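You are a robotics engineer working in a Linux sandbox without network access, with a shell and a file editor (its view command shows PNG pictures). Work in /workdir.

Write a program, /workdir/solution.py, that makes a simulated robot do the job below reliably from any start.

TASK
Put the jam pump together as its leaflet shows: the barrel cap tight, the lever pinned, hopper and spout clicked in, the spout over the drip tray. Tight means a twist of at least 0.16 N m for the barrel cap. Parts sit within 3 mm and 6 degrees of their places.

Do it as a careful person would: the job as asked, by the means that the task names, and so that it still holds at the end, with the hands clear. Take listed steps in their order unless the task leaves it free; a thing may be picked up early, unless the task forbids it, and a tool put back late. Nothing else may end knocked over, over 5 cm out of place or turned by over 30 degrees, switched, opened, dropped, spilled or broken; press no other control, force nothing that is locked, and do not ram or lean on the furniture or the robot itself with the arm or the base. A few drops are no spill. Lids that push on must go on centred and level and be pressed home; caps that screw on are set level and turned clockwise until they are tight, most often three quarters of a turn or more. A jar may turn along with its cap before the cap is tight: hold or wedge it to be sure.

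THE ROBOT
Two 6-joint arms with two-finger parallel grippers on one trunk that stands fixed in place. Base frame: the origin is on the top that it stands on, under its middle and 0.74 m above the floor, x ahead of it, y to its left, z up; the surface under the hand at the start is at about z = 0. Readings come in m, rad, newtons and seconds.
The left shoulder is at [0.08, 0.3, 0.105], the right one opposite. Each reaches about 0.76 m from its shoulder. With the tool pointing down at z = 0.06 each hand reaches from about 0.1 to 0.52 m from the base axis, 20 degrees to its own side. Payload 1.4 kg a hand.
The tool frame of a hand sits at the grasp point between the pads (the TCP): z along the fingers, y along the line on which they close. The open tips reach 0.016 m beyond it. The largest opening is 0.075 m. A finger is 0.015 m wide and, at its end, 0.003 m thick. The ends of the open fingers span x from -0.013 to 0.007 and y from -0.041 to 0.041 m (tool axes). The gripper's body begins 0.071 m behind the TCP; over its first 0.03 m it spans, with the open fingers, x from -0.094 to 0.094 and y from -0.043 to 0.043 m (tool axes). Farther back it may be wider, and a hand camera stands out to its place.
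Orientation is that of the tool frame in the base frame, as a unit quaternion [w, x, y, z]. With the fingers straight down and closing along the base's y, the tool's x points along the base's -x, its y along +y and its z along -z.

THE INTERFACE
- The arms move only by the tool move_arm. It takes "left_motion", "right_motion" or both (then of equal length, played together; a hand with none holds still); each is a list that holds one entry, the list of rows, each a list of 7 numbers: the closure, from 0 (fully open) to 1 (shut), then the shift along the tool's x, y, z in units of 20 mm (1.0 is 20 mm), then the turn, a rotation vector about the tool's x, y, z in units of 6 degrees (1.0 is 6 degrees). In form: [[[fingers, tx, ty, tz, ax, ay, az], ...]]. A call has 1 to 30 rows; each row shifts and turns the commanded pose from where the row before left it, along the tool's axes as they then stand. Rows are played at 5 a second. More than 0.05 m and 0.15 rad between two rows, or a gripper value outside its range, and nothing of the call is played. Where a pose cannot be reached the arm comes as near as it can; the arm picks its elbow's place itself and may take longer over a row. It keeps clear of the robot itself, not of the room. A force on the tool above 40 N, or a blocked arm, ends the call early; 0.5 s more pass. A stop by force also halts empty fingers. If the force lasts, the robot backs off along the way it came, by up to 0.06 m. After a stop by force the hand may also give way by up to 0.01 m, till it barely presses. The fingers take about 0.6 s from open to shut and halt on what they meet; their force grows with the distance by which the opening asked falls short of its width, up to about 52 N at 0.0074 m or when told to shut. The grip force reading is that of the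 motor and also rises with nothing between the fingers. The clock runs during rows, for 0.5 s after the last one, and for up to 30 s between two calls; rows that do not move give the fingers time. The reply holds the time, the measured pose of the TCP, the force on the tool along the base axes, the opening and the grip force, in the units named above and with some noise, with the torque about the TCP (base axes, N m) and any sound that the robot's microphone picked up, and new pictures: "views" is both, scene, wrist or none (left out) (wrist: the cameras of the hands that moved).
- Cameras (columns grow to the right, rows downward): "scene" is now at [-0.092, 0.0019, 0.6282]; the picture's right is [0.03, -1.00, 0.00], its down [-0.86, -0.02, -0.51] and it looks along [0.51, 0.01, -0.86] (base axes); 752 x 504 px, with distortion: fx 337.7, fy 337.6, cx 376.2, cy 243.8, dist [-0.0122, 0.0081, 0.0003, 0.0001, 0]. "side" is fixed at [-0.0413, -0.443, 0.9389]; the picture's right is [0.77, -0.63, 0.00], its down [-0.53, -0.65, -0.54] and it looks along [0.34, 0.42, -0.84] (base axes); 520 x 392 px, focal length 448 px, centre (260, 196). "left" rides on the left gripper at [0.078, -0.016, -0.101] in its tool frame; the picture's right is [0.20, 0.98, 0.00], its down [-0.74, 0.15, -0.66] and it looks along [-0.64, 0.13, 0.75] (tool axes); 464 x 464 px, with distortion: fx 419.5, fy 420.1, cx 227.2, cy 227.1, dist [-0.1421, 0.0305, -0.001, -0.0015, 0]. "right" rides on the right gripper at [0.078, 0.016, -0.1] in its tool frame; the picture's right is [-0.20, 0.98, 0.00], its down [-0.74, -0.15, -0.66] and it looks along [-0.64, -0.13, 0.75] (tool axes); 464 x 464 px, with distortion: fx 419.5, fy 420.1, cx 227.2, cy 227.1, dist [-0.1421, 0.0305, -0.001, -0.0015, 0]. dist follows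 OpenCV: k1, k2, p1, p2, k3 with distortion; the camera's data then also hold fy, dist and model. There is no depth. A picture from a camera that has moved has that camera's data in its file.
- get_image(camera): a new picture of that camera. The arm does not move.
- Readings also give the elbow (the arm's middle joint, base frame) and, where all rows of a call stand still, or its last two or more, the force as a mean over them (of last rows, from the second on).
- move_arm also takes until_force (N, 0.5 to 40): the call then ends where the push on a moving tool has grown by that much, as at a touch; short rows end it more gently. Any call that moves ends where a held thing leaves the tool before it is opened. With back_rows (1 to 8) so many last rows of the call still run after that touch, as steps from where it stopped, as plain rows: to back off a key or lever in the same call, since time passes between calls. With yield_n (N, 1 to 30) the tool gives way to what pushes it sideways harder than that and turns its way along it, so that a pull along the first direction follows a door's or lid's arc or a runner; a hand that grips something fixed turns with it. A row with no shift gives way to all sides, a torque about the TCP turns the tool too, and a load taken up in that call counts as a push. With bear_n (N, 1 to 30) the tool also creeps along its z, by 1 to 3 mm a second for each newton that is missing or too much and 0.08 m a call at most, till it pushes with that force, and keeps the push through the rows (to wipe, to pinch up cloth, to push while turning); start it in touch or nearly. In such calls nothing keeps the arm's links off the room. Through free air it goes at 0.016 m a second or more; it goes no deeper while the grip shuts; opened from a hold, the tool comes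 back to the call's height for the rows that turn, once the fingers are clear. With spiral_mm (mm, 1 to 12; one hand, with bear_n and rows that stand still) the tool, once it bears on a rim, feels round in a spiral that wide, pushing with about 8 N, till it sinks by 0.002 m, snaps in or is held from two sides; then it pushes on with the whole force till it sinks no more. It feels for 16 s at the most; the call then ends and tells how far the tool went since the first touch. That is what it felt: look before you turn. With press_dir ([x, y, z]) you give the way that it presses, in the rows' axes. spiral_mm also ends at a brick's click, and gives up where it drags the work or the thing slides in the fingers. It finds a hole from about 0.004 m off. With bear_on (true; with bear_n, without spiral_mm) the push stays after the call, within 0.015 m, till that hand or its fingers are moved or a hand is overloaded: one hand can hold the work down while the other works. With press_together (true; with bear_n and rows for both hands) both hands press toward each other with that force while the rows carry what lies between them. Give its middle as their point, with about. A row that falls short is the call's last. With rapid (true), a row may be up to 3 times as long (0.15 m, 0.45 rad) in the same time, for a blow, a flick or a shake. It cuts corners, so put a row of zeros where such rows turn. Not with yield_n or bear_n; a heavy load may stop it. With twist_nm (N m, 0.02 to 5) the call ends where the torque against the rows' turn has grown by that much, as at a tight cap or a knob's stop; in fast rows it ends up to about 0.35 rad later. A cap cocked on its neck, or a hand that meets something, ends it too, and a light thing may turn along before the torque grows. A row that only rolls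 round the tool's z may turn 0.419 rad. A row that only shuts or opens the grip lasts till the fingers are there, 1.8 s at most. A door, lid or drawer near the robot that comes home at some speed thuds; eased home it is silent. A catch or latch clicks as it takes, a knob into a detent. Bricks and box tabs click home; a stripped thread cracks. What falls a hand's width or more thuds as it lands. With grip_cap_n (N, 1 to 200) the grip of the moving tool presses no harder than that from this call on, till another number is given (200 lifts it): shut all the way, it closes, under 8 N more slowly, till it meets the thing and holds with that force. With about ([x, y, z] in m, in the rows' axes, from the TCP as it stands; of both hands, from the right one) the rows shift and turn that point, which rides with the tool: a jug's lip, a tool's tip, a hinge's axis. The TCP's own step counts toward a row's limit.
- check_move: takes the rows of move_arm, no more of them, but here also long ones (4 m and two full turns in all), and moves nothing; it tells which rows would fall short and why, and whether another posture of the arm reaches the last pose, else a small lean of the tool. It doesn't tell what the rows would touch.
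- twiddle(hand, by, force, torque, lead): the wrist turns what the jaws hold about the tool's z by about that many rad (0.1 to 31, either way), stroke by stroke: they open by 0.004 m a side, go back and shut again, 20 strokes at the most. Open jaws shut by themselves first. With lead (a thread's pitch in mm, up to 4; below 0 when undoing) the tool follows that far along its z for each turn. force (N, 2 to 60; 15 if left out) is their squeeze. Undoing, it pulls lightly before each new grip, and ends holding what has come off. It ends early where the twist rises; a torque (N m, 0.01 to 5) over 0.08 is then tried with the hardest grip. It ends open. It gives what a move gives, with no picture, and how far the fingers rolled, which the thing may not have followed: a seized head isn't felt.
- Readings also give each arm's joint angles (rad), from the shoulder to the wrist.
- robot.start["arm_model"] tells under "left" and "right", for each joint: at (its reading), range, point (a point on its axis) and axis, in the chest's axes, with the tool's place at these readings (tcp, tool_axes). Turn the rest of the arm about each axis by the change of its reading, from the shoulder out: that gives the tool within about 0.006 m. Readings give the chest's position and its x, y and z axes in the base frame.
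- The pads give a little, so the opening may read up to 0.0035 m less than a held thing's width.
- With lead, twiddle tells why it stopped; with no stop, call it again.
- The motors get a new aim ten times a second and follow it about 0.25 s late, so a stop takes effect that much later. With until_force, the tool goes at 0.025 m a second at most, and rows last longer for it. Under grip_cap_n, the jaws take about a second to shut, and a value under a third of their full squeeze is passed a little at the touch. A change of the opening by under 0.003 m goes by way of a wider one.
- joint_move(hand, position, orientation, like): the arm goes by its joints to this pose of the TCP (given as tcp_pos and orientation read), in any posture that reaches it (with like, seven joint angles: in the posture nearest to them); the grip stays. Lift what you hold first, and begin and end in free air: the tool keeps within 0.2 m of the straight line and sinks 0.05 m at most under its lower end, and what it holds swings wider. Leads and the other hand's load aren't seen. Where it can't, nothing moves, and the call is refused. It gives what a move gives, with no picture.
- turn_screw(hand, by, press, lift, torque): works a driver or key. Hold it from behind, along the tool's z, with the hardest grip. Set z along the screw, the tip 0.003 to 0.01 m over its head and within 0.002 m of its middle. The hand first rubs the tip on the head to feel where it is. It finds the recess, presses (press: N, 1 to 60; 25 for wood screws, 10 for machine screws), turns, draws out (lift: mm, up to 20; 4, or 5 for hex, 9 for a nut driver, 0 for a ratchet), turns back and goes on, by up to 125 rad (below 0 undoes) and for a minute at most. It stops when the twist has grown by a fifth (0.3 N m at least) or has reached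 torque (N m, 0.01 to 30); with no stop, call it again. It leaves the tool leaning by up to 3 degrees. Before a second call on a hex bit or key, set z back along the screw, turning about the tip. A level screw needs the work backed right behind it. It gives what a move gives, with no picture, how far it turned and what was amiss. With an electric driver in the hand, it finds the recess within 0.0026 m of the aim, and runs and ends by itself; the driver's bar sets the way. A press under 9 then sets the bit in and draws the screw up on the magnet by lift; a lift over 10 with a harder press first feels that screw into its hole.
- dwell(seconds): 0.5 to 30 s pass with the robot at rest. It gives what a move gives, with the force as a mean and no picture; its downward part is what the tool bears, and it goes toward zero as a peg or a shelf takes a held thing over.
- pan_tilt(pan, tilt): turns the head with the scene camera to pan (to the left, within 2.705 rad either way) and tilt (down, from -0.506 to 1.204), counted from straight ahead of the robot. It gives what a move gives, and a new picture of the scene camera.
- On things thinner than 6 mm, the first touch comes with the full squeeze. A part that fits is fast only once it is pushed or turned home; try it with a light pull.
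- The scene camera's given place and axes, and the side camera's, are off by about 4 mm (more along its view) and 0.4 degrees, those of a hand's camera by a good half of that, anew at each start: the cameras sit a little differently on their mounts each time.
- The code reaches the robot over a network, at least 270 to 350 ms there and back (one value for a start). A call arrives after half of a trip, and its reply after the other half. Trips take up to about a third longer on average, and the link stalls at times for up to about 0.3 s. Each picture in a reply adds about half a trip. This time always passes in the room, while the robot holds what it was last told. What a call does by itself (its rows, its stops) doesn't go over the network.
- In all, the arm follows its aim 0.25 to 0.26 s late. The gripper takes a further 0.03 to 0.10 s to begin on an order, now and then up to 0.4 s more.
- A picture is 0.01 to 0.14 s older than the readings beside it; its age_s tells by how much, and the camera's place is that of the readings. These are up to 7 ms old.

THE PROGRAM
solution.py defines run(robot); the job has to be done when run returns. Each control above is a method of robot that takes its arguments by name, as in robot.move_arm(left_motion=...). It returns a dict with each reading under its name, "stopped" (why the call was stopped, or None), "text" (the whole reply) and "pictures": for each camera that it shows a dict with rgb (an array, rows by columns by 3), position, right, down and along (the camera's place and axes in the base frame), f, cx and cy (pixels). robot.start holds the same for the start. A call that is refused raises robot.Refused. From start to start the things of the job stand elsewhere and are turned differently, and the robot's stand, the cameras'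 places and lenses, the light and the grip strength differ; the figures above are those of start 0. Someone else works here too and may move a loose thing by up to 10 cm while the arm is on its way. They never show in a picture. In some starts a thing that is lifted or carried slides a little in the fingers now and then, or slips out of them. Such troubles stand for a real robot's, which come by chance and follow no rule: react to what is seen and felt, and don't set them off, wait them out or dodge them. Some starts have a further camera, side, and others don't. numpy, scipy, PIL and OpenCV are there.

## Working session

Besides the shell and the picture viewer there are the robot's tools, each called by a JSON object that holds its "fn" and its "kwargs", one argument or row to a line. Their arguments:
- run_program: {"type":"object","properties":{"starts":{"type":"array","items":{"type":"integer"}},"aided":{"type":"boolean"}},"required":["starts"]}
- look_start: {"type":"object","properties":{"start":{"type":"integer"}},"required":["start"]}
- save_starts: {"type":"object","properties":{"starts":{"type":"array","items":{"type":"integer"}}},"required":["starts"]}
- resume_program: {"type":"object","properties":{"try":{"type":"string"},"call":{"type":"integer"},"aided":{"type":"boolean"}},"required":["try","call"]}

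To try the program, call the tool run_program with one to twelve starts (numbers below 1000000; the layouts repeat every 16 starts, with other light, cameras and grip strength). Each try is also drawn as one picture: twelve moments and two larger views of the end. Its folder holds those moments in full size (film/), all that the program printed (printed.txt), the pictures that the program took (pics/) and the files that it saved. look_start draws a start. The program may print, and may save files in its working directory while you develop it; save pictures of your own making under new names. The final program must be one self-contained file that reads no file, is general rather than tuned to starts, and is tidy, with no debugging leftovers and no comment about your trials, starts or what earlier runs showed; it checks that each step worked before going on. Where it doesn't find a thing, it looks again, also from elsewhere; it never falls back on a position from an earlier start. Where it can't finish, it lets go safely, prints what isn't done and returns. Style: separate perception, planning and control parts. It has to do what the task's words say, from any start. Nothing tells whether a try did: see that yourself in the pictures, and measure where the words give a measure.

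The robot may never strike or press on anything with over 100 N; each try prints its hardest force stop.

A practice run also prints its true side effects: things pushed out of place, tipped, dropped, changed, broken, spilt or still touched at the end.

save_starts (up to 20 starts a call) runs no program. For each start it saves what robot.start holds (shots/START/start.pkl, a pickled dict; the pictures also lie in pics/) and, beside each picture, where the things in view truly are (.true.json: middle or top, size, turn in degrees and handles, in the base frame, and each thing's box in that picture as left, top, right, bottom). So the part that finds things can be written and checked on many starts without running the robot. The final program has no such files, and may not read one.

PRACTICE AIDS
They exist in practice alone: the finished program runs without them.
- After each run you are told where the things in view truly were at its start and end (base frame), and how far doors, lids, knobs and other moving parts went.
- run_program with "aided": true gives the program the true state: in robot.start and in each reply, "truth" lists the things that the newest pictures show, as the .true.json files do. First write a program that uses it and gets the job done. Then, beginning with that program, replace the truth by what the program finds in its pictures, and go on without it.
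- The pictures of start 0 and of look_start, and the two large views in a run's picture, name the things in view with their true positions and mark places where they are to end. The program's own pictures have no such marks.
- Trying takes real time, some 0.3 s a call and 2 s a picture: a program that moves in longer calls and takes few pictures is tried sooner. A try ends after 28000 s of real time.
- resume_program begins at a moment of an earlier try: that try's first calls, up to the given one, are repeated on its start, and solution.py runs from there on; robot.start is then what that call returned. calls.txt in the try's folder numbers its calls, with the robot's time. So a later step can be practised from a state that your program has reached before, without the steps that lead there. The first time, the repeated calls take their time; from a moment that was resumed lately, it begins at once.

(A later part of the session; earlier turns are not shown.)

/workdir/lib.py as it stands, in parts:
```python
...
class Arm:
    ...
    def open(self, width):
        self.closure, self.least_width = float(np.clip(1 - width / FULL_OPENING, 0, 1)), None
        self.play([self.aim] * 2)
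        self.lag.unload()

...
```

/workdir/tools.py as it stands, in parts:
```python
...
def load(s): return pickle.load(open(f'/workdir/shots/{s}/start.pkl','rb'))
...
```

```bash
cd /workdir && sed -n 1,330p src/60_job.py
```

```text
# ======================================================================================
# Control, part 2: taking, carrying and fitting parts
# ======================================================================================

FEELING_FORCE = 2.5
SEARCH = [(0.0, 0.0)] * 2 + [(radius * math.sin(2 * math.pi * k / count), radius * math.cos(2 * math.pi * k / count))
                             for radius, order in ((0.002, (0, 3, 1, 4, 2, 5)), (0.0038, range(8)))
                             for count in [len(order)] for k in order]
THREAD_PITCH, CAP_RELEASE = 0.002, 0.064
SEATED_TWIST, TIGHT_TWIST, TIGHTENING_TWIST, TIGHTENING_GRIP = 0.16, 0.28, 0.5, 45.0


def slide_spread(sits, slide, angle):
    """Covariance of a held part that may have slid and pivoted between the pads, from mm and degrees."""
    in_tool = adjoint(inv(sits))
    return in_tool @ spread(np.array([slide, 0.1 * slide + 0.1, slide]), np.array([0.4, 1, 0.3]) * angle) @ in_tool.T


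class Gone(Trouble):
    """A part is not where it was believed to be."""

    def __init__(self, name):
        super().__init__(f"the {name} is not where it was")
        self.name = name


class Hands:
    """The moves that the job is made of, each guided and checked by the hand's camera."""

    def __init__(self, link, planner, tracker):
        self.link, self.arms, self.belief, self.planner, self.tracker = link, link.arms, link.belief, planner, tracker

    def route(self, hand, goal):
        arm, name = self.arms[hand], self.belief.held(hand)
        load = apply(self.belief.local(name), SHAPES[name].cloud) if name else None
        return PathFinder(self.planner.room(hand), arm.q, goal, arm.width, load).find()

    def travel(self, hand, goal):
        waypoints = self.route(hand, goal)
        if waypoints is None:
            raise Trouble(f"the {hand} arm finds no free way")
        self.arms[hand].follow(waypoints)

    def park(self, hand):
        if np.abs(self.arms[hand].q - PARKED).max() > 0.05:
            self.travel(hand, PARKED)

    def reach(self, hand, tool, alone=True):
        if alone:
            self.park(OTHER[hand])
        goal = self.arms[hand].model.joints(tool)
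        if joint_margin(goal[None])[0] < 0.02:
            raise Trouble(f"the {hand} arm does not reach")
        self.travel(hand, goal)

    def _close_in(self, move, up):
        """Brings the open fingers round the part, down the direction up, looking at it again on the way."""
        arm, name, belief = self.arms[move.hand], move.step.name, self.belief
        if belief.parents[name] is None:
            belief.loosen(name, lying_spread(name, belief.where(name), 3, 3))
        height = STANDOFF
        for _ in range(6):
            picture, before = arm.look(), move.tool(belief.where(name))
            if not self.tracker.follow(picture, name) and self.tracker.misses(picture, name):
                raise Gone(name)
            self.tracker.follow_all(picture, (name,))
            if gap(before, move.tool(belief.where(name)))[0] < (0.006 if height == STANDOFF else 0.003):
                height = 0.02 if height == STANDOFF else 0.0
            arm.way_out = (STANDOFF - height) * up
            arm.settle(shifted(move.tool(belief.where(name)), height * up), tolerance=0.8 * MM + 0.06 * height)
            if not height:
                return
        raise Gone(name)

    def take(self, move):
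        """Grasps a part on the table, on the pump or in the other hand, and finds how it sits in the fingers."""
        arm, step, belief = self.arms[move.hand], move.step, self.belief
        giver, up = OTHER[move.hand], EZ
        if move.meeting is not None:
            self.reach(giver, move.meeting @ inv(belief.local(step.name)))
            self.look_at_load(giver)
            up = belief.where(step.name)[:3, 2]
        arm.open(move.opening)
        self.reach(move.hand, shifted(move.tool(belief.where(step.name)), STANDOFF * up), alone=move.meeting is None)
        self._close_in(move, up)
        offset = log6(inv(arm.tool) @ belief.where(step.name) @ move.turn @ move.grasp)
        if not arm.shut(step.squeeze, step.width):
            arm.open(move.opening)
            raise Gone(step.name)
        sits = exp6(offset * (1, 0, 1, 0, 1, 0)) @ inv(move.grasp)
        belief.put(step.name, move.hand, sits, slide_spread(sits, 1.0, 2.0) + spread(0.3, 1.0))
        if move.meeting is not None:
            arm.way_out, self.arms[giver].way_out = None, -STANDOFF * self.arms[giver].tool[:3, 2]
            self.arms[giver].open(self.arms[giver].width + 0.014)
            self.arms[giver].withdraw()
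        if not self.finishes_in_place(step):
            arm.withdraw()
        self.look_at_load(move.hand)

    def finishes_in_place(self, step):
        """A part that is in its opening stays there, unless its catch has to be set anew."""
        return step.has_entered(self.belief) and not step.clicks

    def look_at_load(self, hand):
        """Takes a picture and finds the held part in it, allowing for a slide in the fingers."""
        name, picture = self.belief.held(hand), self.arms[hand].look()
        self.belief.loosen(name, slide_spread(self.belief.local(name), 0.2, 0.4))
        self.tracker.follow_held(picture, name, slide_spread(self.belief.local(name), 3, 8))
        return picture

    def push(self, hand, goal, point, way, inside, most):
        """Feeds a point of the tool toward where goal puts it, till it clicks or is stuck; gently till it is inside."""
        arm, force, self.link.catch = self.arms[hand], 0.0, None
        short = (apply(goal, point) - apply(arm.tool, point)) @ way
        for _ in range(60):
            stride = 0.008 if 0.012 < short < inside else 0.003
            reached = arm.bear(shifted(goal, (stride - short) * way), point, force * way)
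            before, short = short, (apply(goal, point) - apply(reached, point)) @ way
            limit = most if short < inside else FEELING_FORCE
            if self.link.catch == "shut":
                return
            if short < -0.008 or (before - short < 0.25 * stride and force >= limit):
                break
            if before - short < 0.25 * stride:
                force = min(limit, max(force + FEELING_FORCE, 1.4 * force))
        arm.relax()

    def let_go(self, hand, parent, away):
        """Opens the fingers and draws the hand back; the part now hangs on parent."""
        arm, name = self.arms[hand], self.belief.held(hand)
        stays = inv(self.belief.where(parent)) @ self.belief.where(name)
        arm.way_out = away
        arm.open(max(STEP[name].loose, arm.width + 0.003))
        self.belief.put(name, parent, stays, spread(1.5, 2))
        arm.relax()
        arm.withdraw()

    def leave_on_pump(self, hand, step):
        self.let_go(hand, "base", -(step.hollow + step.entry + 0.02) * self.belief.where("base")[:3, :3] @ step.way)

    def lay_down(self, hand, rest):
        """Sets the held part on the table."""
        arm, name, belief = self.arms[hand], self.belief.held(hand), self.belief
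        rest = rest @ self.planner.rater(hand, STEP[name]).picks(rest, STEP[name].loose, grasp=inv(belief.local(name)))[1][0]
        self.reach(hand, shifted(rest @ inv(belief.local(name)), STANDOFF * EZ))
        self.look_at_load(hand)
        goal, arm.way_out = rest @ inv(belief.local(name)), STANDOFF * EZ
        arm.settle(shifted(goal, 0.006 * EZ), tolerance=1.5 * MM)
        self.push(hand, goal, np.zeros(3), -EZ, 0.0, FEELING_FORCE)
        self.let_go(hand, None, STANDOFF * EZ)
        frame = flat_pose(*belief.where(name)[:2, 3], yaw_of(belief.where(name)))
        belief.put(name, None, frame, lying_spread(name, frame, 3, 4))
        self.tracker.follow(arm.look(), name)

    def insert(self, hand, step):
        """Brings the held part to its place on the pump and feeds it in, feeling round for the opening if need be.

        Returns how far it stays short of its goal.
        """
        arm, belief, base = self.arms[hand], self.belief, self.belief.where("base")
        in_place, across = self.finishes_in_place(step), np.array([EX, np.cross(step.way, EX)])
        if in_place:
            place = min(step.goal @ step.goal_turns, key=lambda frame: gap(base @ frame, belief.where(step.name))[1])
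        else:
            place = step.goal @ self.planner.rater(hand, step).places(base, inv(belief.local(step.name)))[1][0]

        def aim(offset=(0, 0)):
            frame, sits = belief.where("base"), belief.local(step.name)
            return frame @ shifted(place, offset @ across) @ inv(sits), apply(sits, step.tip), frame[:3, :3] @ step.way

        def line_up(offset, clear, looks):
            for _ in range(looks):
                picture = self.look_at_load(hand)
                self.tracker.follow(picture, "base")
                self.tracker.follow_all(picture, ("base", step.name))
                goal, point, way = aim(offset)
                miss = arm.miss(shifted(goal, -clear * way), point, way)
                arm.settle(shifted(goal, -clear * way), point, way)
                if miss < 0.8 * MM:
                    return

        goal, _, way = aim()
        if not in_place:
            self.reach(hand, shifted(goal, -(step.entry + 0.03) * way))
        clear, arm.way_out = step.entry, -(step.entry + 0.01) * way
        for tries, offset in enumerate(SEARCH):
            if tries or not in_place:
                line_up(offset, clear, 3 if tries < 2 else 1)
            goal, point, way = aim(offset)
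            if not step.push:
                arm.glide(goal)
                return 0.0
            self.push(hand, goal, point, way, step.inside, step.push)
            if step.clicks and self.link.catch == "shut":
                return 0.0
            self.look_at_load(hand)
            goal, point, way = aim()
            short = (apply(goal, point) - apply(arm.tool, point)) @ way
            if short < step.inside:
                return short
            clear = min(step.entry, short + 0.005)
            arm.glide(shifted(arm.tool, (short - clear) * way))
        raise Trouble(f"the {step.name} does not go in")

    def seat_lever(self, hand, step):
        """Lowers the lever into the fork a little short of its place, and slides it back against the stop."""
        arm, back = self.arms[hand], self.belief.where("base")[:3, 0]
        short = self.insert(hand, dataclasses.replace(step, goal=shifted(step.goal, -LEVER_SHORT * EX)))
        self.push(hand, shifted(arm.tool, LEVER_SHORT * back), self.belief.local(step.name)[:3, 3], back, 0.0, FEELING_FORCE)
        return short

    def screw_on(self, hand, step):
        """Turns the cap clockwise, stroke by stroke, till it is tight."""
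        arm, belief, rater = self.arms[hand], self.belief, self.planner.rater(hand, step)
        sits, base = belief.local(step.name), belief.where("base")
        point, height = sits[:3, 3], (inv(base) @ arm.tool @ sits)[2, 3]

        def arc(stride):
            """Tool poses round the cap's axis, from where the hand is to as far as it gets."""
            cap = base @ flat_pose(*step.goal[:2, 3], yaw_of(inv(base) @ arm.tool @ sits), max(height, step.home[2, 3]))
            tools = np.array([cap @ turn(EZ, k * stride) @ inv(sits) for k in range(int(2.6 / abs(stride)))])
            return tools[:1 + np.argmin(np.r_[rater.rate(tools[1:, None], CAP_RELEASE) > 0.2, False])]

        def regrip(force, most):
            arm.relax()
            arm.open(CAP_RELEASE)
            arm.sweep(arc(7 * DEG)[:most], point, np.zeros(3))
            arm.settle(arc(DEG)[0], tolerance=MM)
            if not arm.shut(force, step.width):
                raise Trouble("the fingers lost the cap")

        def bears_twist():
            """Twists with a hard grip; the cap is tight if the twist builds up instead of turning it on."""
            regrip(TIGHTENING_GRIP, 7)
            borne = 0
            for _ in range(16):
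                arm.bear(arc(DEG)[0], point, -2 * EZ, -TIGHTENING_TWIST * EZ)
                borne += arm.twist > TIGHT_TWIST
                if borne == 3:
                    return True
            return False

        arm.lag.unload()
        for _ in range(20):
            tools = arc(-4 * DEG)
            for first in range(0, len(tools), 12):
                stop = arm.sweep(tools[first:first + 12], point, -3 * EZ, twist_nm=0.35)
                height -= THREAD_PITCH * len(tools[first:first + 12]) * 4 / 360
                if stop or arm.twist > SEATED_TWIST:
                    if bears_twist():
                        return arm.relax()
                    break
            regrip(step.squeeze, None)
        raise Trouble("the cap does not get tight")

    def fit(self, hand, step):
        """Puts the held part on the pump and makes it fast; returns whether it felt and sounded so."""
        short = self.seat_lever(hand, step) if step.name == "lever" else self.insert(hand, step)
        home = self.link.catch == "shut" if step.clicks else short < 0.003
        if not home and not step.has_entered(self.belief):
            raise Trouble(f"the {step.name} sticks on its way in")
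        if home and step.name == "cap":
            self.screw_on(hand, step)
        self.leave_on_pump(hand, step)
        return home and self.link.catch != "open"

    def put_aside(self, hand, rest):
        name = self.belief.held(hand)
        if name == "spout":
            self.insert(hand, dataclasses.replace(STEP[name], goal=inv(self.belief.where("base")) @ rest, push=FEELING_FORCE))
            self.leave_on_pump(hand, STEP[name])
        else:
            self.lay_down(hand, rest)


# ======================================================================================
# Control, part 3: moving the cameras to find things and to check them
# ======================================================================================

HEAD_VIEWS = ((0.0, 0.95), (0.6, 1.1), (-0.6, 1.1))  # pan from the pump's bearing, and tilt
FIRST_RISE = np.array([-0.03, 0.0, 0.15])


class Scout:
    """Aims the head and the hands' cameras."""

    def __init__(self, hands, finder):
        self.hands, self.finder, self.link, self.belief = hands, finder, hands.link, hands.belief
        self.arms, self.planner, self.tracker, self.lenses = hands.arms, hands.planner, hands.tracker, {}

    def _park(self):
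        with self._wary():
            for hand in HANDS:
                self.hands.park(hand)

    def _head_picture(self, pan, tilt):
        picture = Picture(self.link.call("pan_tilt", pan=pan, tilt=tilt)["pictures"]["scene"], "scene camera")
        self.belief.nominal["head"] = picture.frame
        picture.blocked = arms_mask(picture, self.belief)
        return picture

    def _head_pictures(self):
        """Pictures across the table, the first of them round the pump."""
        x, y = self.belief.where("base")[:2, 3]
        return (self._head_picture(math.atan2(y, x + 0.09) + pan, tilt) for pan, tilt in HEAD_VIEWS)

    def _look(self, hand, views):
        """A picture from the first of the views to which there is a way, or None."""
        self.hands.park(OTHER[hand])
        waypoints = next(filter(None, (self.hands.route(hand, q) for q in views[:3])), None)
        if waypoints is None:
            return None
        self.arms[hand].follow(waypoints)
        picture = self.arms[hand].look()
        picture.blocked |= arms_mask(picture, self.belief)
        self.tracker.follow(picture, "base", least_points=80)
        self.tracker.follow_all(picture, ("base",))
        return picture

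    def _camera(self, hand, q):
        return self.belief.arm(hand).tool(q) @ self.belief.local(hand + " camera")

    @contextlib.contextmanager
    def _wary(self):
        """Keeps the hands above any part that is not found yet."""
        self.planner.floor = max((np.ptp(SHAPES[name].bounds, axis=0)[2] for name in self.finder.missing), default=0.0)
        try:
            yield
        finally:
            self.planner.floor = 0.0
```

```bash
cd /workdir && sed -n 331,580p src/60_job.py
```

```text
    def wake(self):
        """Finds how the hands' cameras sit, and takes the hands up and out of the head's view."""
        for hand, arm in self.arms.items():
            if arm.width < FULL_OPENING - MM:
                arm.open(FULL_OPENING)
            self.lenses[hand] = arm.look()
            self.tracker.follow_fingers(copy.copy(self.lenses[hand]), hand)
            arm.way_out = FIRST_RISE
            arm.withdraw()

    def survey(self):
        """Finds the pump and the parts, gauges both arms on the pump, and notes what else is in the way."""
        self._park()
        if "base" not in self.belief.parents and not any(
                self.finder.find_base(self._head_picture(pan, tilt)) for tilt in (0.95, 0.7, 1.15) for pan in (0, 0.5, -0.5)):
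            raise Trouble("the pump's base is nowhere to be seen")
        overviews = []
        for picture in self._head_pictures():
            for name in ("base", "leaflet"):
                self.tracker.follow(picture, name, least_points=60)
            self.finder.scan(picture)
            overviews.append(picture)
        for hand in HANDS:
            self._gauge(hand)
        self._look_closer(14)
        for picture in overviews:
            self.belief.nominal["head"] = picture.frame
            self.planner.clutter += self.finder.search(picture).clutter()
        return True

    def _gauge(self, hand, count=6):
        """Looks at the pump's base from the postures that tell most about the arm's errors."""
        middle, scale = apply(self.belief.where("base"), (0.02, 0, 0.06)), np.linalg.inv(spread(0.6, 0.2))
        with self._wary():
            views = self.planner.views(hand, middle, 0.2, 0.33)
            views = (views if len(views) > 20 else self.planner.views(hand, middle, 0.3, 0.55))[:80]
            for _ in range(min(count, len(views))):
                gains = [np.linalg.slogdet(np.eye(6) + scale @ self.belief.expect(hand + " camera", "base", {hand: q})[1])[1]
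                         - 0.3 * np.abs(q - self.arms[hand].q).max() for q in views]
                views = views[np.argsort(gains)[::-1]]
                self._look(hand, views)
                views = views[1:]

    def _look_closer(self, most):
        """Takes a hand's camera to wherever a missing part is likeliest, till all are found."""
        for _ in range(most):
            if not self.finder.missing:
                return
            with self._wary():
                focus, (points, chances), options = self.finder.focus(), self.finder.targets(), []
                near = np.linalg.norm(points - focus, axis=1) < 0.2
                for hand, farthest in itertools.product(HANDS, (0.3, CLOSE)):
                    for q in self.planner.views(hand, focus, farthest - 0.12, farthest, 0.6)[:20]:
                        worth = self.finder.clarity(self.lenses[hand], self._camera(hand, q), points[near]) @ chances[near]
                        options.append((worth, hand, q))
                options.sort(key=lambda option: -option[0])
                picture = options and self._look(options[0][1], [q for _, hand, q in options if hand == options[0][1]])
            if picture:
                self.finder.scan(picture)
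            self.finder.give_up_on(focus)

    def glance(self):
        """Checks that the loose parts still lie where they did."""
        self.finder.check(next(self._head_pictures()))

    def search(self):
        """Looks for the missing parts, first with the head and then from close by."""
        self._park()
        for picture in self._head_pictures():
            self.finder.check(picture)
            self.finder.scan(picture)
        self._look_closer(10)
        self.finder.has_new_loss = False

    def _views_of(self, step, hand):
        """Pictures of a part's place on the pump: from where the given hand is, and then from several sides."""
        if hand:
            picture = self.arms[hand].look()
            self.tracker.follow(picture, "base")
            yield picture
        points, taken = apply(self.belief.where("base") @ step.home, SHAPES[step.name].cloud), []
        target = points.mean(0)
        options = [(each, q, self._camera(each, q)) for each in HANDS
                   for q in self.planner.views(each, target, 0.16, 0.32, 1.05 if step.name == "ball" else 0.45)[:25]]

        def worth(option):
            eye = option[2][:3, 3]
            shown = self.finder.clarity(self.lenses[option[0]], option[2], points, step.name, -MM).mean()
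            return shown + 0.5 * unit(eye - target)[2] + 0.2 * (option[0] == hand) + sum(cdist([eye], taken)[0] if taken else ())

        for _ in range(min(3, len(options))):
            options.sort(key=worth, reverse=True)
            picture = self._look(options[0][0], [q for each, q, _ in options if each == options[0][0]])
            taken.append(options.pop(0)[2][:3, 3])
            if picture:
                yield picture

    def inspect(self, step, hand=None, slack=1.0):
        """Whether a part sits at its place on the pump; None if it does not show there."""
        belief, seen = self.belief, False
        if step.name == "ball":
            belief.put(step.name, "base", step.home, spread(0.5, 0.01))
            return any(map(self.finder.shows_ball, self._views_of(step, hand))) or None
        for picture in self._views_of(step, hand):
            belief.loosen(step.name, spread(1.0, 1.5))
            if self.tracker.follow(picture, step.name, least_points=15):
                short, beside, angle = step.misfit(belief.local(step.name))
                seen = True
                if math.hypot(short + step.sinks, beside) < 0.003 * slack and angle < 5 * DEG * slack:
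                    return True
        return False if seen else None


# ======================================================================================
# The job
# ======================================================================================

MOST_TROUBLES, MOST_MOVES = 8, 18


class Job:
    """Works through the leaflet, and starts a step afresh whenever something goes wrong."""

    def __init__(self, robot):
        self.belief = Belief()
        self.link, self.planner, tracker = Link(robot, self.belief), Planner(self.belief), Tracker(self.belief)
        self.hands, self.finder = Hands(self.link, self.planner, tracker), Finder(self.belief, tracker)
        self.scout, self.to_do = Scout(self.hands, self.finder), list(STEPS)
        self.fittings = 0           # how often the present part has seemed to go home
        self.pinching = None        # the hand that has picked up a toppled part
        self.grasp_failed = False   # whether there was trouble since the last grasp

    def run(self):
        try:
            self.scout.wake()
            self._persist(self.scout.survey)
            while self.to_do:
                self.fittings = 0
                self._persist(functools.partial(self._advance, self.to_do[0]))
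                self.to_do.pop(0)
            print("The jam pump is put together.")
        except Trouble as trouble:
            print(f"Stopped, because {trouble}. Not done: {', '.join(step.name for step in self.to_do)}.")
        self._finish()

    def _persist(self, action):
        """Repeats an action till it reports success."""
        troubles = 0
        for _ in range(MOST_MOVES):
            try:
                self._recover()
                if action():
                    return
            except Trouble as trouble:
                troubles, self.grasp_failed = troubles + 1, True
                if troubles > MOST_TROUBLES:
                    raise
                print(f"Trying again: {trouble}.")
                if isinstance(trouble, Gone) and self.belief.parents.get(trouble.name) not in HANDS:
                    self.finder.lose(trouble.name)
        raise Trouble("it takes too many moves")

    def _recover(self):
        """Frees the hands from wherever a trouble has left them; an empty hand goes first."""
        for hand in sorted(HANDS, key=lambda each: self.belief.held(each) is not None):
            arm, name = self.link.arms[hand], self.belief.held(hand)
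            if name and STEP[name].has_entered(self.belief):
                self.hands.leave_on_pump(hand, STEP[name])
            elif name and not arm.grips:
                arm.least_width = None
                self.finder.lose(name)
            elif arm.grips and not name:
                arm.open(arm.width + 0.014)
            if arm.way_out is not None:
                arm.relax()
                arm.withdraw()

    def _next_move(self, step):
        """A held part goes on to the pump, unless that has failed with this grasp; a pinched one changes hands."""
        name = next(filter(None, map(self.belief.held, HANDS)), None)
        if name is None:
            return self.planner.next_move(step)
        onward = functools.partial(self.planner.next_move, step)
        aside = functools.partial(self.planner.put_aside, STEP[name], self.belief.where(step.name)[:3, 3])
        across = functools.partial(self.planner.hand_over, STEP[name])
        if self.belief.parents[name] == self.pinching:
            plans = [across]
        else:
            plans = [aside, across] if name != step.name else [aside, onward, across] if self.grasp_failed else [onward, across]
        return next((move for move in (plan() for plan in plans) if move.rating > 0), Move(STEP[name]))

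    def _advance(self, step):
        """Makes one move toward a step; returns whether the step is then done."""
        self.scout.glance()
        if self.finder.has_new_loss or step.name in self.finder.missing:
            self.scout.search()
        if step.name in self.finder.missing and self._turns_up_in_place(step):
            return True
        move = self._next_move(step)
        if move.rating <= 0:
            raise Trouble(f"there is no way to move the {move.step.name}")
        if self.belief.parents[move.step.name] != move.hand:
            if move.meeting is None:
                self.pinching = None if move.carries else move.hand
            self.hands.take(move)
            self.grasp_failed = False
        if move.rest is not None:
            self.hands.put_aside(move.hand, move.rest)
        return move.carries and move.rest is None and self._fit(move.hand, step)

    def _turns_up_in_place(self, step):
        """Looks on the pump for a part that is not on the table; returns whether there is no more to do for it."""
        self.belief.put(step.name, "base", step.home, spread(3, 4))
        sits = self.scout.inspect(step)
        if sits is None and not self.fittings:
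            raise Gone(step.name)
        if sits is None:
            print(f"The {step.name} went home by feel and lies nowhere else, but the cameras do not show it.")
        return sits is None or (sits and (self.fittings > 0 or not step.push))

    def _fit(self, hand, step):
        fast = self.hands.fit(hand, step)
        self.fittings += fast
        sits = self.scout.inspect(step, hand, 1.4 ** max(self.fittings - 1, 0))
        if sits is None:
            raise Gone(step.name)
        if not (sits and fast):
            raise Trouble(f"the {step.name} is not home")
        return True

    def _finish(self):
        """Puts down what is still held and takes the hands away."""
        for hand in HANDS:
            with contextlib.suppress(Trouble):
                self._recover()
                name = self.belief.held(hand)
                move = name and self.planner.put_aside(STEP[name])
                if move and move.rating > 0:
                    self.hands.put_aside(hand, move.rest)
            with contextlib.suppress(Trouble):
                self.hands.park(hand)


def run(robot):
    Job(robot).run()
```

```bash
cd /workdir && cat dev/hooks.py dev/main1.py mk.sh build.sh dev/off.py dev/ed.py
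```

```text
# ---------------------------------------------------------------- dev only
import pickle, os, time, traceback, copy
np.set_printoptions(linewidth=200,suppress=True,precision=1)
NAME={'jam pump base':'base','drip tray':'tray','valve ball':'ball','valve cage':'cage','pump piston':'piston','barrel cap':'cap','pump lever':'lever','hinge pin':'pin','filling spout':'spout','jam hopper':'hopper','hopper lid':'lid'}
def truepose(t):
    n=t['name']; yaw=t['yaw']*DEG; off=0
    if n in('jam pump base','drip tray'): yaw+=np.pi/2
    if n=='pump lever': yaw+=np.pi/2; off=(.0715,0,0)
    if n=='hinge pin': yaw+=np.pi/2; off=(0,-.0055,0)
    if n=='filling spout': yaw+=np.pi/2; off=(.0255,0,0)
    if n=='leaflet': yaw+=np.pi/2; off=(-.0965,0,0)
    return flat_pose(*t['centre'][:2],yaw)@pose(off)
class Rec:
    def __init__(s,robot,n=0): s.robot=robot; s.start=robot.start; s.Refused=robot.Refused; s.n=n; s.f=open('rec.pkl','wb'); pickle.dump((0,'start',{},robot.start),s.f); s.truth={}; s.note(robot.start)
    def note(s,r):
        for t in r.get('truth') or []: s.truth[NAME.get(t['name'],t['name'])]=t
    def __getattr__(s,k):
        def f(**a):
            r=getattr(s.robot,k)(**a); s.n+=1; pickle.dump((s.n,k,a,r),s.f); s.f.flush(); s.note(r); DEV['r']=r
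            extra=[l for l in r['text'].split('\n') if not l.startswith(('t:','left','right','chest','head','pictures'))]
            if extra or r.get('stopped'): log('   TEXT',' | '.join(extra)[:160])
            return r
        return f
DEV={'log':None,'rec':None,'depth':0}
def log(*a):
    if DEV['log'] is None: DEV['log']=open('log.txt','w')
    print('%4d'%(DEV['rec'].n if DEV['rec'] else 0),*a,file=DEV['log'],flush=True)
def desc(tool,base=np.eye(4)):
    R=base[:3,:3].T@tool[:3,:3]; y=R[:,1]; az=math.atan2(-y[0],y[1]); z=rot(-EZ*az)@R[:,2]
    return '%d/%d%s'%(round(az/DEG),round(math.atan2(z[0],-z[2])/DEG),'' if abs(y[2])<.02 else '/%d'%round(math.asin(y[2])/DEG))
def p6(F): v=log6(F); return '%s %s'%(v[:3]*1000,v[3:]/DEG)
def wrapm(cls,name):
    def deco(g):
        orig=getattr(cls,name); setattr(cls,name,lambda s,*a,**k: g(orig,s,*a,**k))
    return deco
def centre(b,name):
    lo,hi=SHAPES[name].bounds; return apply(b.where(name),(lo+hi)/2)
def relerr(b,name):
    "belief minus truth of the part's middle, less the same for the base, in base axes"
    T=DEV['rec'].truth if DEV['rec'] else {}
    if name not in T or 'base' not in T or 'base' not in b.parents: return ''
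    e=centre(b,name)-T[name]['centre']; return 'vs truth %s'%(b.where('base')[:3,:3].T@(e-(name!='base')*(centre(b,'base')-T['base']['centre'])*(1,1,0))*1000)
@wrapm(Tracker,'_accept')
def _(o,s,p,name,f,*a):
    b=s.belief; e,c=b.expect(p.camera,name); r=o(s,p,name,f,*a)
    pickle.dump((DEV['rec'].n if DEV['rec'] else 0,p.camera,name,e,f and f.placed,bool(r)),DEV.setdefault('fitfile',None) or DEV.update(fitfile=open('fits.pkl','wb')) or DEV['fitfile']); DEV['fitfile'].flush()
    log('     fit',p.camera[0],name,'OK ' if r else 'BAD',f and 'sup %.2f n %d sur %.1f d %s'%(f.support,f.count,f.surprise,p6(inv(e)@f.placed)),relerr(b,name))
    return r
@wrapm(Arm,'settle')
def _(o,s,tool,point=np.zeros(3),*a,**k):
    n=DEV['rec'].n; o(s,tool,point,*a,**k); log('    settle %d calls'%(DEV['rec'].n-n),(apply(s.tool,point)-apply(tool,point))*1000,'%.2f deg'%(gap(s.tool,tool)[1]/DEG),'sag',(s.lag.mean[:,0]/DEG*10).round(),'play',(s.lag.mean[:,1]/DEG*10).round())
@wrapm(Arm,'bear')
def _(o,s,tool,point,force,*a):
    r=o(s,tool,point,force,*a); B=s.belief.where('base'); log('    bear F%.1f'%np.linalg.norm(force),'at',apply(inv(B)@r,point)*1000,'off',B[:3,:3].T@(apply(r,point)-apply(tool,point))*1000,'rot',B[:3,:3].T@r[:3,:3]@rotvec(inv(tool)@r)/DEG,'Fread',B[:3,:3].T@DEV['r'][s.hand+'_contact_force'],'w %.1f'%(s.width*1000),'Tz %.2f'%DEV['r'][s.hand+'_ft_torque'][2]); return r
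@wrapm(Arm,'shut')
def _(o,s,f,w):
    r=o(s,f,w); log('    shut w %.1f F %.1f'%(s.width*1000,DEV['r'][s.hand+'_grasp_force']),r); return r
@wrapm(Hands,'route')
def _(o,s,h,g):
    t=time.time(); r=o(s,h,g); log('    route',h,r and len(r),'%.1fs'%(time.time()-t)); return r
@wrapm(Job,'_next_move')
def _(o,s,st):
    t=time.time(); m=o(s,st); log('  MOVE',m.step.name,'%.2f'%m.rating,m.hand,m.hand and (desc(m.tool(s.belief.where(m.step.name))),m.grasp[:3,3]*1000),m.rest is not None and (m.rest[:2,3]*1000,round(yaw_of(m.rest)/DEG)),'' if m.carries else 'PINCH' if m.meeting is None else 'MEET '+p6(m.meeting),'%.1fs'%(time.time()-t)); return m
def terr(name,F):
    T=DEV['rec'].truth if DEV['rec'] else {}
    if name not in T: return ''
    lo,hi=SHAPES[name].bounds; return 'err %.0f tilt %.0f/%s'%(np.linalg.norm(apply(F,(lo+hi)/2)-T[name]['centre'])*1000,tilt_of(F)/DEG,T[name].get('tilt'))+('' if name in ROUND_AXIS else ' yaw %.0f'%(wrap(yaw_of(F)-yaw_of(truepose(T[name])))/DEG))
@wrapm(Finder,'_convinces')
def _(o,s,seen):
    r=o(s,seen); log('   sight',seen.name,'%.2f'%seen.score,'YES' if r else 'no ','close' if seen.is_close else 'far',terr(seen.name,seen.frame)); return r
@wrapm(Finder,'scan')
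def _(o,s,p):
    t=time.time(); o(s,p); log('  scan',p.camera,'missing',s.missing,'%.1fs'%(time.time()-t))
@wrapm(Finder,'focus')
def _(o,s):
    r=o(s); log('  focus',r*1000); return r
@wrapm(Finder,'lose')
def _(o,s,n):
    log('  LOSE',n,DEV['rec'].truth.get(n)); o(s,n)
@wrapm(Finder,'shows_ball')
def _(o,s,p):
    r=o(s,p); log('   ball shows',r); return r
@wrapm(Tracker,'misses')
def _(o,s,p,n):
    f=s.fit(p,n); r=o(s,p,n); log('   misses',n,r,f and 'sup %.2f n %d sur %.1f'%(f.support,f.count,f.surprise)); return r
@wrapm(Scout,'inspect')
def _(o,s,st,*a):
    r=o(s,st,*a); log('  INSPECT',st.name,r,np.array(st.misfit(s.belief.local(st.name)))*(1000,1000,1/DEG),truemis(st)); return r
def truemis(st):
    T=DEV['rec'].truth
    if st.name not in T: return ''
    B=truepose(T['base']); lo,hi=SHAPES[st.name].bounds; t=T[st.name]
    return 'TRUE off %s tilt %s'%((apply(inv(B),t['centre'])-apply(st.home,(lo+hi)/2))*1000,t.get('tilt'))+('' if st.name in ROUND_AXIS else ' yaw %.0f'%(wrap(yaw_of(truepose(t))-yaw_of(B))/DEG))
_oldinit=Trouble.__init__
def _tinit(s,*a): _oldinit(s,*a); log('TROUBLE',*a)
Trouble.__init__=_tinit
@wrapm(Hands,'push')
def _(o,s,h,*a):
    n=s.belief.held(h); log('   push',n,desc(s.arms[h].tool,s.belief.where('base')),'in hand',p6(s.belief.local(n)),relerr(s.belief,n)); o(s,h,*a)
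@wrapm(Hands,'insert')
def _(o,s,h,st):
    r=o(s,h,st); log('   inserted',st.name,'short %.1f'%(r*1000),DEV['rec'].truth.get(st.name,{}).get('foot_top_z')); return r
@wrapm(Arm,'sweep')
def _(o,s,tools,*a,**k):
    y=s.tool; r=o(s,tools,*a,**k); log('    sweep %d rows %.0f deg'%(len(tools),gap(y,s.tool)[1]/DEG),'F',DEV['r'][s.hand+'_contact_force'],'Tz',s.twist,'z %.1f'%(s.tool[2,3]*1000)); return r
def checkpoint(J,tag):
    L=J.link; lens={h:{k:v for k,v in vars(p).items() if k not in('tone','_edge_maps','rgb')} for h,p in J.scout.lenses.items()}
    pickle.dump((DEV['rec'].n,vars(J.belief),{h:(a.aim,a.closure,a.least_width,vars(a.lag)) for h,a in L.arms.items()},[(sh.bounds,F) for sh,F in J.planner.clutter],
                 {k:getattr(J.finder,k) for k in('area','cells','chances','upset')},lens,[st.name for st in J.to_do]),open('ck_%s.pkl'%tag,'wb')); log('CHECKPOINT',tag,'cpu %.0f'%time.process_time())
def restore(J,ck):
    vars(J.belief).update(ck[1]); vars(J.finder).update(ck[4]); J.to_do=[STEP[n] for n in ck[6]]
    for h,(aim,cl,lw,lag) in ck[2].items(): a=J.link.arms[h]; a.aim,a.closure,a.least_width=aim,cl,lw; vars(a.lag).update(lag)
    for (lo,hi),F in ck[3]: sh=Shape(); sh.box(*np.c_[lo,hi].ravel()*1000); J.planner.clutter.append((sh,F))
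    for h,d in ck[5].items(): p=Picture.__new__(Picture); vars(p).update(d); J.scout.lenses[h]=p
@wrapm(Finder,'scan')
def _(o,s,p):
    T=DEV['rec'].truth; b=s.belief
    pickle.dump(dict(n=DEV['rec'].n,cam=p.camera,data=DEV['r']['pictures'][p.camera.split()[0]],blocked=np.packbits(p.blocked),camera=b.where(p.camera),area=s.area,things={n:b.where(n) for n in b.things()},truth=copy.deepcopy(T),missing=s.missing),open('scan_%03d.pkl'%DEV['rec'].n,'wb')); o(s,p)
class Halt(Exception): pass
def run(robot):
    cfg=DEV['cfg']=eval(open('/workdir/dev/cfg.txt').read()); ck=cfg.get('ck') and pickle.load(open('/workdir/runs/%s/ck_%s.pkl'%cfg['ck'],'rb'))
    rec=DEV['rec']=Rec(robot,ck[0] if ck else 0); DEV['r']=robot.start; J=Job(rec)
    if ck: restore(J,ck); J.scout.wake=lambda:None; J.scout.survey=lambda:True
    persist=J._persist
    def p(action):
        if isinstance(action,functools.partial):
            name=J.to_do[0].name; checkpoint(J,name)
            if name=='tray':
                for n in J.belief.things(): log('   belief',n,terr(n,J.belief.where(n)))
                log('   clutter',[(tuple((F[:2,3]*1000).round()),tuple((sh.bounds[1]*(2000,2000,1000)).round())) for sh,F in J.planner.clutter].__repr__().replace('np.float64','').replace('.0',''))
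            if cfg.get('stop')==name: raise Halt
            if cfg.get('before'): exec(open('/workdir/dev/'+cfg['before']).read(),globals()); before(J,name)
            log('STEP',name)
        persist(action)
    J._persist=p
    try: J.run(); log('END',[st.name for st in J.to_do],[truemis(st) for st in STEPS])
    except Halt: pass
    except Exception: log(traceback.format_exc()); print('CRASH')
#!/bin/bash
# dev build; argument: cfg dict
cd /workdir; ./build.sh; cat lib.py dev/hooks.py dev/main1.py > solution.py; echo "${1:-dict()}" > dev/cfg.txt; python -c "import solution"
#!/bin/bash
cd /workdir; cat src/[0-9]*.py > lib.py
"offline: J=job(run,tag) restores a checkpoint without a robot; upto(run,n) replays a run to call n"
import sys,os,pickle; sys.path.insert(0,'/workdir')
from dev.rec import read
os.makedirs('/workdir/tmp/off',exist_ok=True); os.chdir('/workdir/tmp/off')
from solution import *
import solution as S
class Stub:
    class Refused(Exception): pass
def job(run,tag):
    ck=pickle.load(open(f'/workdir/runs/{run}/ck_{tag}.pkl','rb')); R=read(run); st=Stub()
    st.start=[r for n,k,a,r in R if n<=ck[0]][-1]; rec=DEV['rec']=Rec(st,ck[0]); DEV['r']=st.start
    for n,k,a,r in R:
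        if n<=ck[0]: rec.note(r)
    J=Job(rec); restore(J,ck); J.R={n:r for n,k,a,r in R}; return J
def sub(p,a,b):
    p='/workdir/src/'+p if not p.startswith(('/','dev')) else p
    s=open(p).read(); assert s.count(a)==1,(p,a,s.count(a)); open(p,'w').write(s.replace(a,b))
def between(p,a,b,new):
    p='/workdir/src/'+p; s=open(p).read(); i=s.index(a); j=s.index(b,i); open(p,'w').write(s[:i]+new+s[j:])
```

```bash
cd /workdir && cat dev/fitspout.py dev/t_depth.py dev/crops.py dev/pics.py
```

```text
from dev.scans import *
V=[]
for run in ('014_start0','014_start1','014_start10','017_start34','017_start37','017_start40','017_start43'):
    R={n:r for n,k,a,r in read(run)}
    for f in fits(run):
        if f[2]=='spout' and f[4] is not None and f[1]!='scene camera' and f[4][2,3]<0.36 and f[5] and f[0] not in(415,486):
            h=f[1].split()[0]; p=Picture(R[f[0]]['pictures'][h]); p.blocked=gripper_mask(p,CAMERA_MOUNT[h],R[f[0]][h+'_width'],10); V.append([p,f[4],run[-2:],f[0]])
print(len(V))
def shape(P):
    s=Shape(1.5,'grey')
    s.drum(0,0,P['R'],P['z0'],P['z1']-1,rims=[(P['rt'],P['z1']),(P['R'],P['z0'])]); s.drum(0,0,P['r'],0,P['z0'],rims=[(P['r'],0)])
    a,m,b=(-11,0,P['za']),(P['xm'],0,P['zm']),(P['xb'],0,P['zb'])
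    s.limb(a,m,P['ra'],P['rm']); s.cylinder(a,m,min(P['ra'],P['rm'])); s.limb(m,b,P['rm'],P['rb']); s.cylinder(m,b,P['rb']); s.circle(b,P['rb'],unit(np.subtract(b,m)))
    return s
P=dict(R=11.1,z0=14.2,z1=41,rt=9.9,r=7,za=33,xm=-40,zm=33.5,xb=-62,zb=35,ra=3.7,rm=3.7,rb=2.7)
def ev(P,keep=False):
    s=shape(P); t=[]
    for v in V:
        f=refine(v[0],s,v[1],v[1],spread(2,3),sigmas=(3,2,1.4,1) if keep else (2,1.4)); t.append(f.support)
        if keep: v[1]=f.placed
    return np.mean(t),t
for step in (1,1,.5,.5,.25):
    print(np.array(ev(P,True)[1])*100); best=ev(P)[0]
    for k in P:
        if k in('z1',): continue
        for sg in (1,-1):
            while True:
                Q=dict(P); Q[k]+=sg*step*(6 if k=='xm' else .4 if k[0] in 'rR' else 1); e=ev(Q)[0]
                if e>best+1e-4: P,best=Q,e
                else: break
    print(round(best,3),{k:round(v,2) for k,v in P.items()})
"free-depth fits of each part against the true distance (camera placed by the base fit of the same picture)"
from dev.scans import *
res={}; V={}
for run in sys.argv[1:]:
    R={n:r for n,k,a,r in read(run)}; F=fits(run); B={f[0]:f for f in F if f[2]=='base' and f[5] and f[1]!='scene camera'}
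    for f in F:
        if f[2] in('base','leaflet') or f[4] is None or not f[5] or f[0] not in B or f[4][2,3]>0.25: continue
        r=R[f[0]]; T={NAME.get(t['name']):t for t in r.get('truth') or []}
        if 'base' not in T or f[2] not in T or T[f[2]]['tilt']>3 and f[2] not in('pin','ball'): continue
        h=f[1].split()[0]; p=Picture(r['pictures'][h]); p.blocked=gripper_mask(p,CAMERA_MOUNT[h],r[h+'_width'],10)
        Bp=B[f[0]][4]; true=apply(Bp@inv(truepose(T['base'])),T[f[2]]['centre']); S=SHAPES[f[2]]; mid=np.mean(S.bounds,0)
        c=apply(f[4],mid); P=shifted(f[4],unit(c)*(np.linalg.norm(true)-np.linalg.norm(c)))
        sight=np.r_[unit(inv(P)[:3,3]),0,0,0]*0.006
        g=locate(p,S,P,spread(1,1)+np.outer(sight,sight),[(SHAPES['base'],Bp,MM)])
        if g is None or g.count<60 and f[2]!='ball': continue
        res.setdefault(f[2],[]).append(((np.linalg.norm(c)-np.linalg.norm(true))*1000,(np.linalg.norm(apply(g.placed,mid))/np.linalg.norm(true)-1)*100))
        V.setdefault(f[2],[]).append((run,f[0],h,P,Bp))
for n,v in res.items(): v=np.array(v); print(n,len(v),'belief depth err mm %.1f +- %.1f'%(v[:,0].mean(),v[:,0].std()),' free scale %% %.1f +- %.1f'%(np.median(v[:,1]),v[:,1].std()))
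pickle.dump(V,open('/workdir/tmp/anchored.pkl','wb'))
"usage: crops.py run name half call... -> tmp/a.png; crops round the fitted part"
from dev.scans import *
run,name,H=sys.argv[1],sys.argv[2],int(sys.argv[3]); calls=list(map(int,sys.argv[4:]))
R={n:r for n,k,a,r in read(run)}; ims=[]; F={f[0]:f for f in fits(run) if f[2]==name}
for n in calls:
    f=F[n]; p=Picture(R[n]['pictures'][f[1].split()[0]]); P=f[3] if f[4] is None else f[4]
    im=draw(p,[(SHAPES[name],P,(),(0,255,0) if f[5] else (255,0,0))],k=1,flip=False); c=np.clip(p.project(apply(P,np.mean(SHAPES[name].bounds,0))).astype(int),H,464-H)
    ims.append(label(np.ascontiguousarray(im[c[1]-H:c[1]+H,c[0]-H:c[0]+H][::-1,::-1]),n))
    print(n,[(t['centre'],t.get('tilt'),t.get('foot_top_z')) for t in R[n].get('truth') or [] if NAME.get(t['name'])==name])
save('a',grid(ims,int(os.environ.get('N',4))))
"usage: pics.py run call[:name,name] ... -> tmp/a.png ; overlays the fitted shapes"
import sys; sys.path.insert(0,'/workdir')
from dev.rec import *
from tools import *
import lib
run=sys.argv[1]; R={n:r for n,k,a,r in read(run)}
F=[]
try:
    f=open(f'/workdir/runs/{run}/fits.pkl','rb')
    while True: F.append(pickle.load(f))
except Exception: pass
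ims=[]; K=float(os.environ.get('K',1))
for a in sys.argv[2:]:
    n,_,names=a.partition(':'); n=int(n); r=R[n]
    for cam,d in r['pictures'].items():
        p=lib.Picture(d); items=[(lib.SHAPES[f[2]],f[4],(),(0,255,0) if f[5] else (255,0,0)) for f in F if f[0]==n and f[2] in names.split(',') and f[4] is not None]
        ims.append(label(draw(p,items,k=K,flip=cam in lib.HANDS),n))
save('a',grid(ims,int(os.environ.get('N',3))))
```

```bash
cd /workdir && python - <<'E'
import json,glob
f=sorted(glob.glob('shots/0/pics/*scene*.true.json'))[0]
for t in json.load(open(f)): print(t)
E
cat dev/scans.py | head -30; cat tools.py; python - <<'E'
import pickle
V=pickle.load(open('/workdir/tmp/anchored.pkl','rb'))
for k,v in V.items(): print(k,len(v), [(a[0][-2:],a[1]) for a in v][:40] if k in('spout','ball') else '')
E
```

```text
time_s
things
import sys,glob; sys.path.insert(0,'/workdir')
from dev.data import *
def scans(pat='tmp/rp/*'):
    for f in sorted(glob.glob('/workdir/'+pat+'/scan_*.pkl')):
        d=pickle.load(open(f,'rb')); p=Picture(d['data'],d['cam']); p.blocked=np.unpackbits(d['blocked'])[:p.height*p.width].reshape(p.height,p.width)>0
        d['tag']=f.split('/')[-2][-2:]+':%d'%d['n']; d['p']=p; yield d
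def solids(d,but=()):
    return [(STAND,pose())]+[(SHAPES[n],F) for n,F in d['things'].items() if n not in but]+[(SURROUNDINGS,d['things']['leaflet'])]
def search(d,but=()): return Search(d['p'],d['camera'],d['area'],solids(d,but))
def shown(d,but=()):
    S=search(d,but); im=d['p'].rgb.copy(); im[~S.open_table]=im[~S.open_table]//2+(60,0,60)
    return label(np.ascontiguousarray(im),d['tag'])
import pickle, json, numpy as np, cv2, glob
from PIL import Image
def load(s): return pickle.load(open(f'/workdir/shots/{s}/start.pkl','rb'))
def truth(s):
    out={}
    for f in sorted(glob.glob(f'/workdir/shots/{s}/pics/*.true.json')):
        for t in json.load(open(f))['things']:
            out.setdefault(t['name'],t)
    return out
def save(name,img): Image.fromarray(np.ascontiguousarray(img)).save(f'/workdir/tmp/{name}.png')
def up(img,k): return cv2.resize(img,None,fx=k,fy=k,interpolation=cv2.INTER_CUBIC)
def grid(imgs,n):
    h=max(i.shape[0] for i in imgs); w=max(i.shape[1] for i in imgs)
    r=(len(imgs)+n-1)//n
    o=np.zeros((r*h,n*w,3),np.uint8)
    for k,i in enumerate(imgs): o[k//n*h:k//n*h+i.shape[0],k%n*w:k%n*w+i.shape[1]]=i
    return o
def gam(img,g=0.7): return (255*(img/255.)**g).astype(np.uint8)
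def label(img,t):
    img=np.ascontiguousarray(img).copy(); cv2.putText(img,str(t),(4,18),0,0.55,(0,255,255),2); return img
def draw(pic,items,k=2,g=0.7,flip=True):
    "items: (shape, placed, others, colour)"
    import lib
    im=up(gam(pic.rgb,g),k)
    for shape,placed,others,col in items:
        _,px,_,_=lib.seen_edges(pic,shape,placed,others)
        for p in px: cv2.circle(im,tuple(np.rint(((p+.5)*k-.5)*8).astype(int)),6,col,-1,cv2.LINE_AA,3)
    return im[::-1,::-1] if flip else im
def rectify(pic,F,x0,x1,y0,y1,k=4,step=10,g=.5):
    "F: plane frame in camera axes; ranges in mm; picture x right, y down"
    import lib
    xs=np.arange(x0,x1,1/k);ys=np.arange(y0,y1,1/k);X,Y=np.meshgrid(xs,ys)
    px=pic.project(lib.apply(F,np.stack([X,Y,0*X],-1)/1000)).astype(np.float32)
    im=cv2.remap(gam(pic.rgb,g),px,None,cv2.INTER_CUBIC); ov=im.copy()
    for x in range(int(np.ceil(x0/step))*step,x1,step): cv2.line(ov,(int((x-x0)*k),0),(int((x-x0)*k),im.shape[0]),(0,255,0) if x else (255,0,0),1)
    for y in range(int(np.ceil(y0/step))*step,y1,step): cv2.line(ov,(0,int((y-y0)*k)),(im.shape[1],int((y-y0)*k)),(0,255,0) if y else (255,0,0),1)
    im=cv2.addWeighted(im,.7,ov,.3,0)
    for x in range(int(np.ceil(x0/step/2))*step*2,x1,step*2): cv2.putText(im,str(x),(int((x-x0)*k)-8,im.shape[0]-4),0,.4,(0,0,255),1)
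    for y in range(int(np.ceil(y0/step/2))*step*2,y1,step*2): cv2.putText(im,str(y),(0,int((y-y0)*k)+4),0,.4,(0,0,255),1)
    return im
def toolpose(r,h):
    import lib
    return lib.pose(r[h+'_tcp_pos'],lib.Rotation.from_quat(np.roll(r[h+'_orientation'],-1)).as_matrix())
tray 27 
ball 12 [('t0', 85), ('t1', 81), ('t1', 85), ('10', 77), ('10', 82), ('12', 82), ('12', 91), ('35', 109), ('35', 113), ('38', 100), ('38', 104), ('38', 106)]
cage 12 
piston 36 
cap 30 
pin 21 
lid 14 
spout 10 [('t1', 390), ('10', 461), ('10', 465), ('35', 497), ('35', 506), ('35', 511), ('35', 530), ('35', 533), ('35', 610), ('35', 613)]
hopper 7 
lever 25 
```

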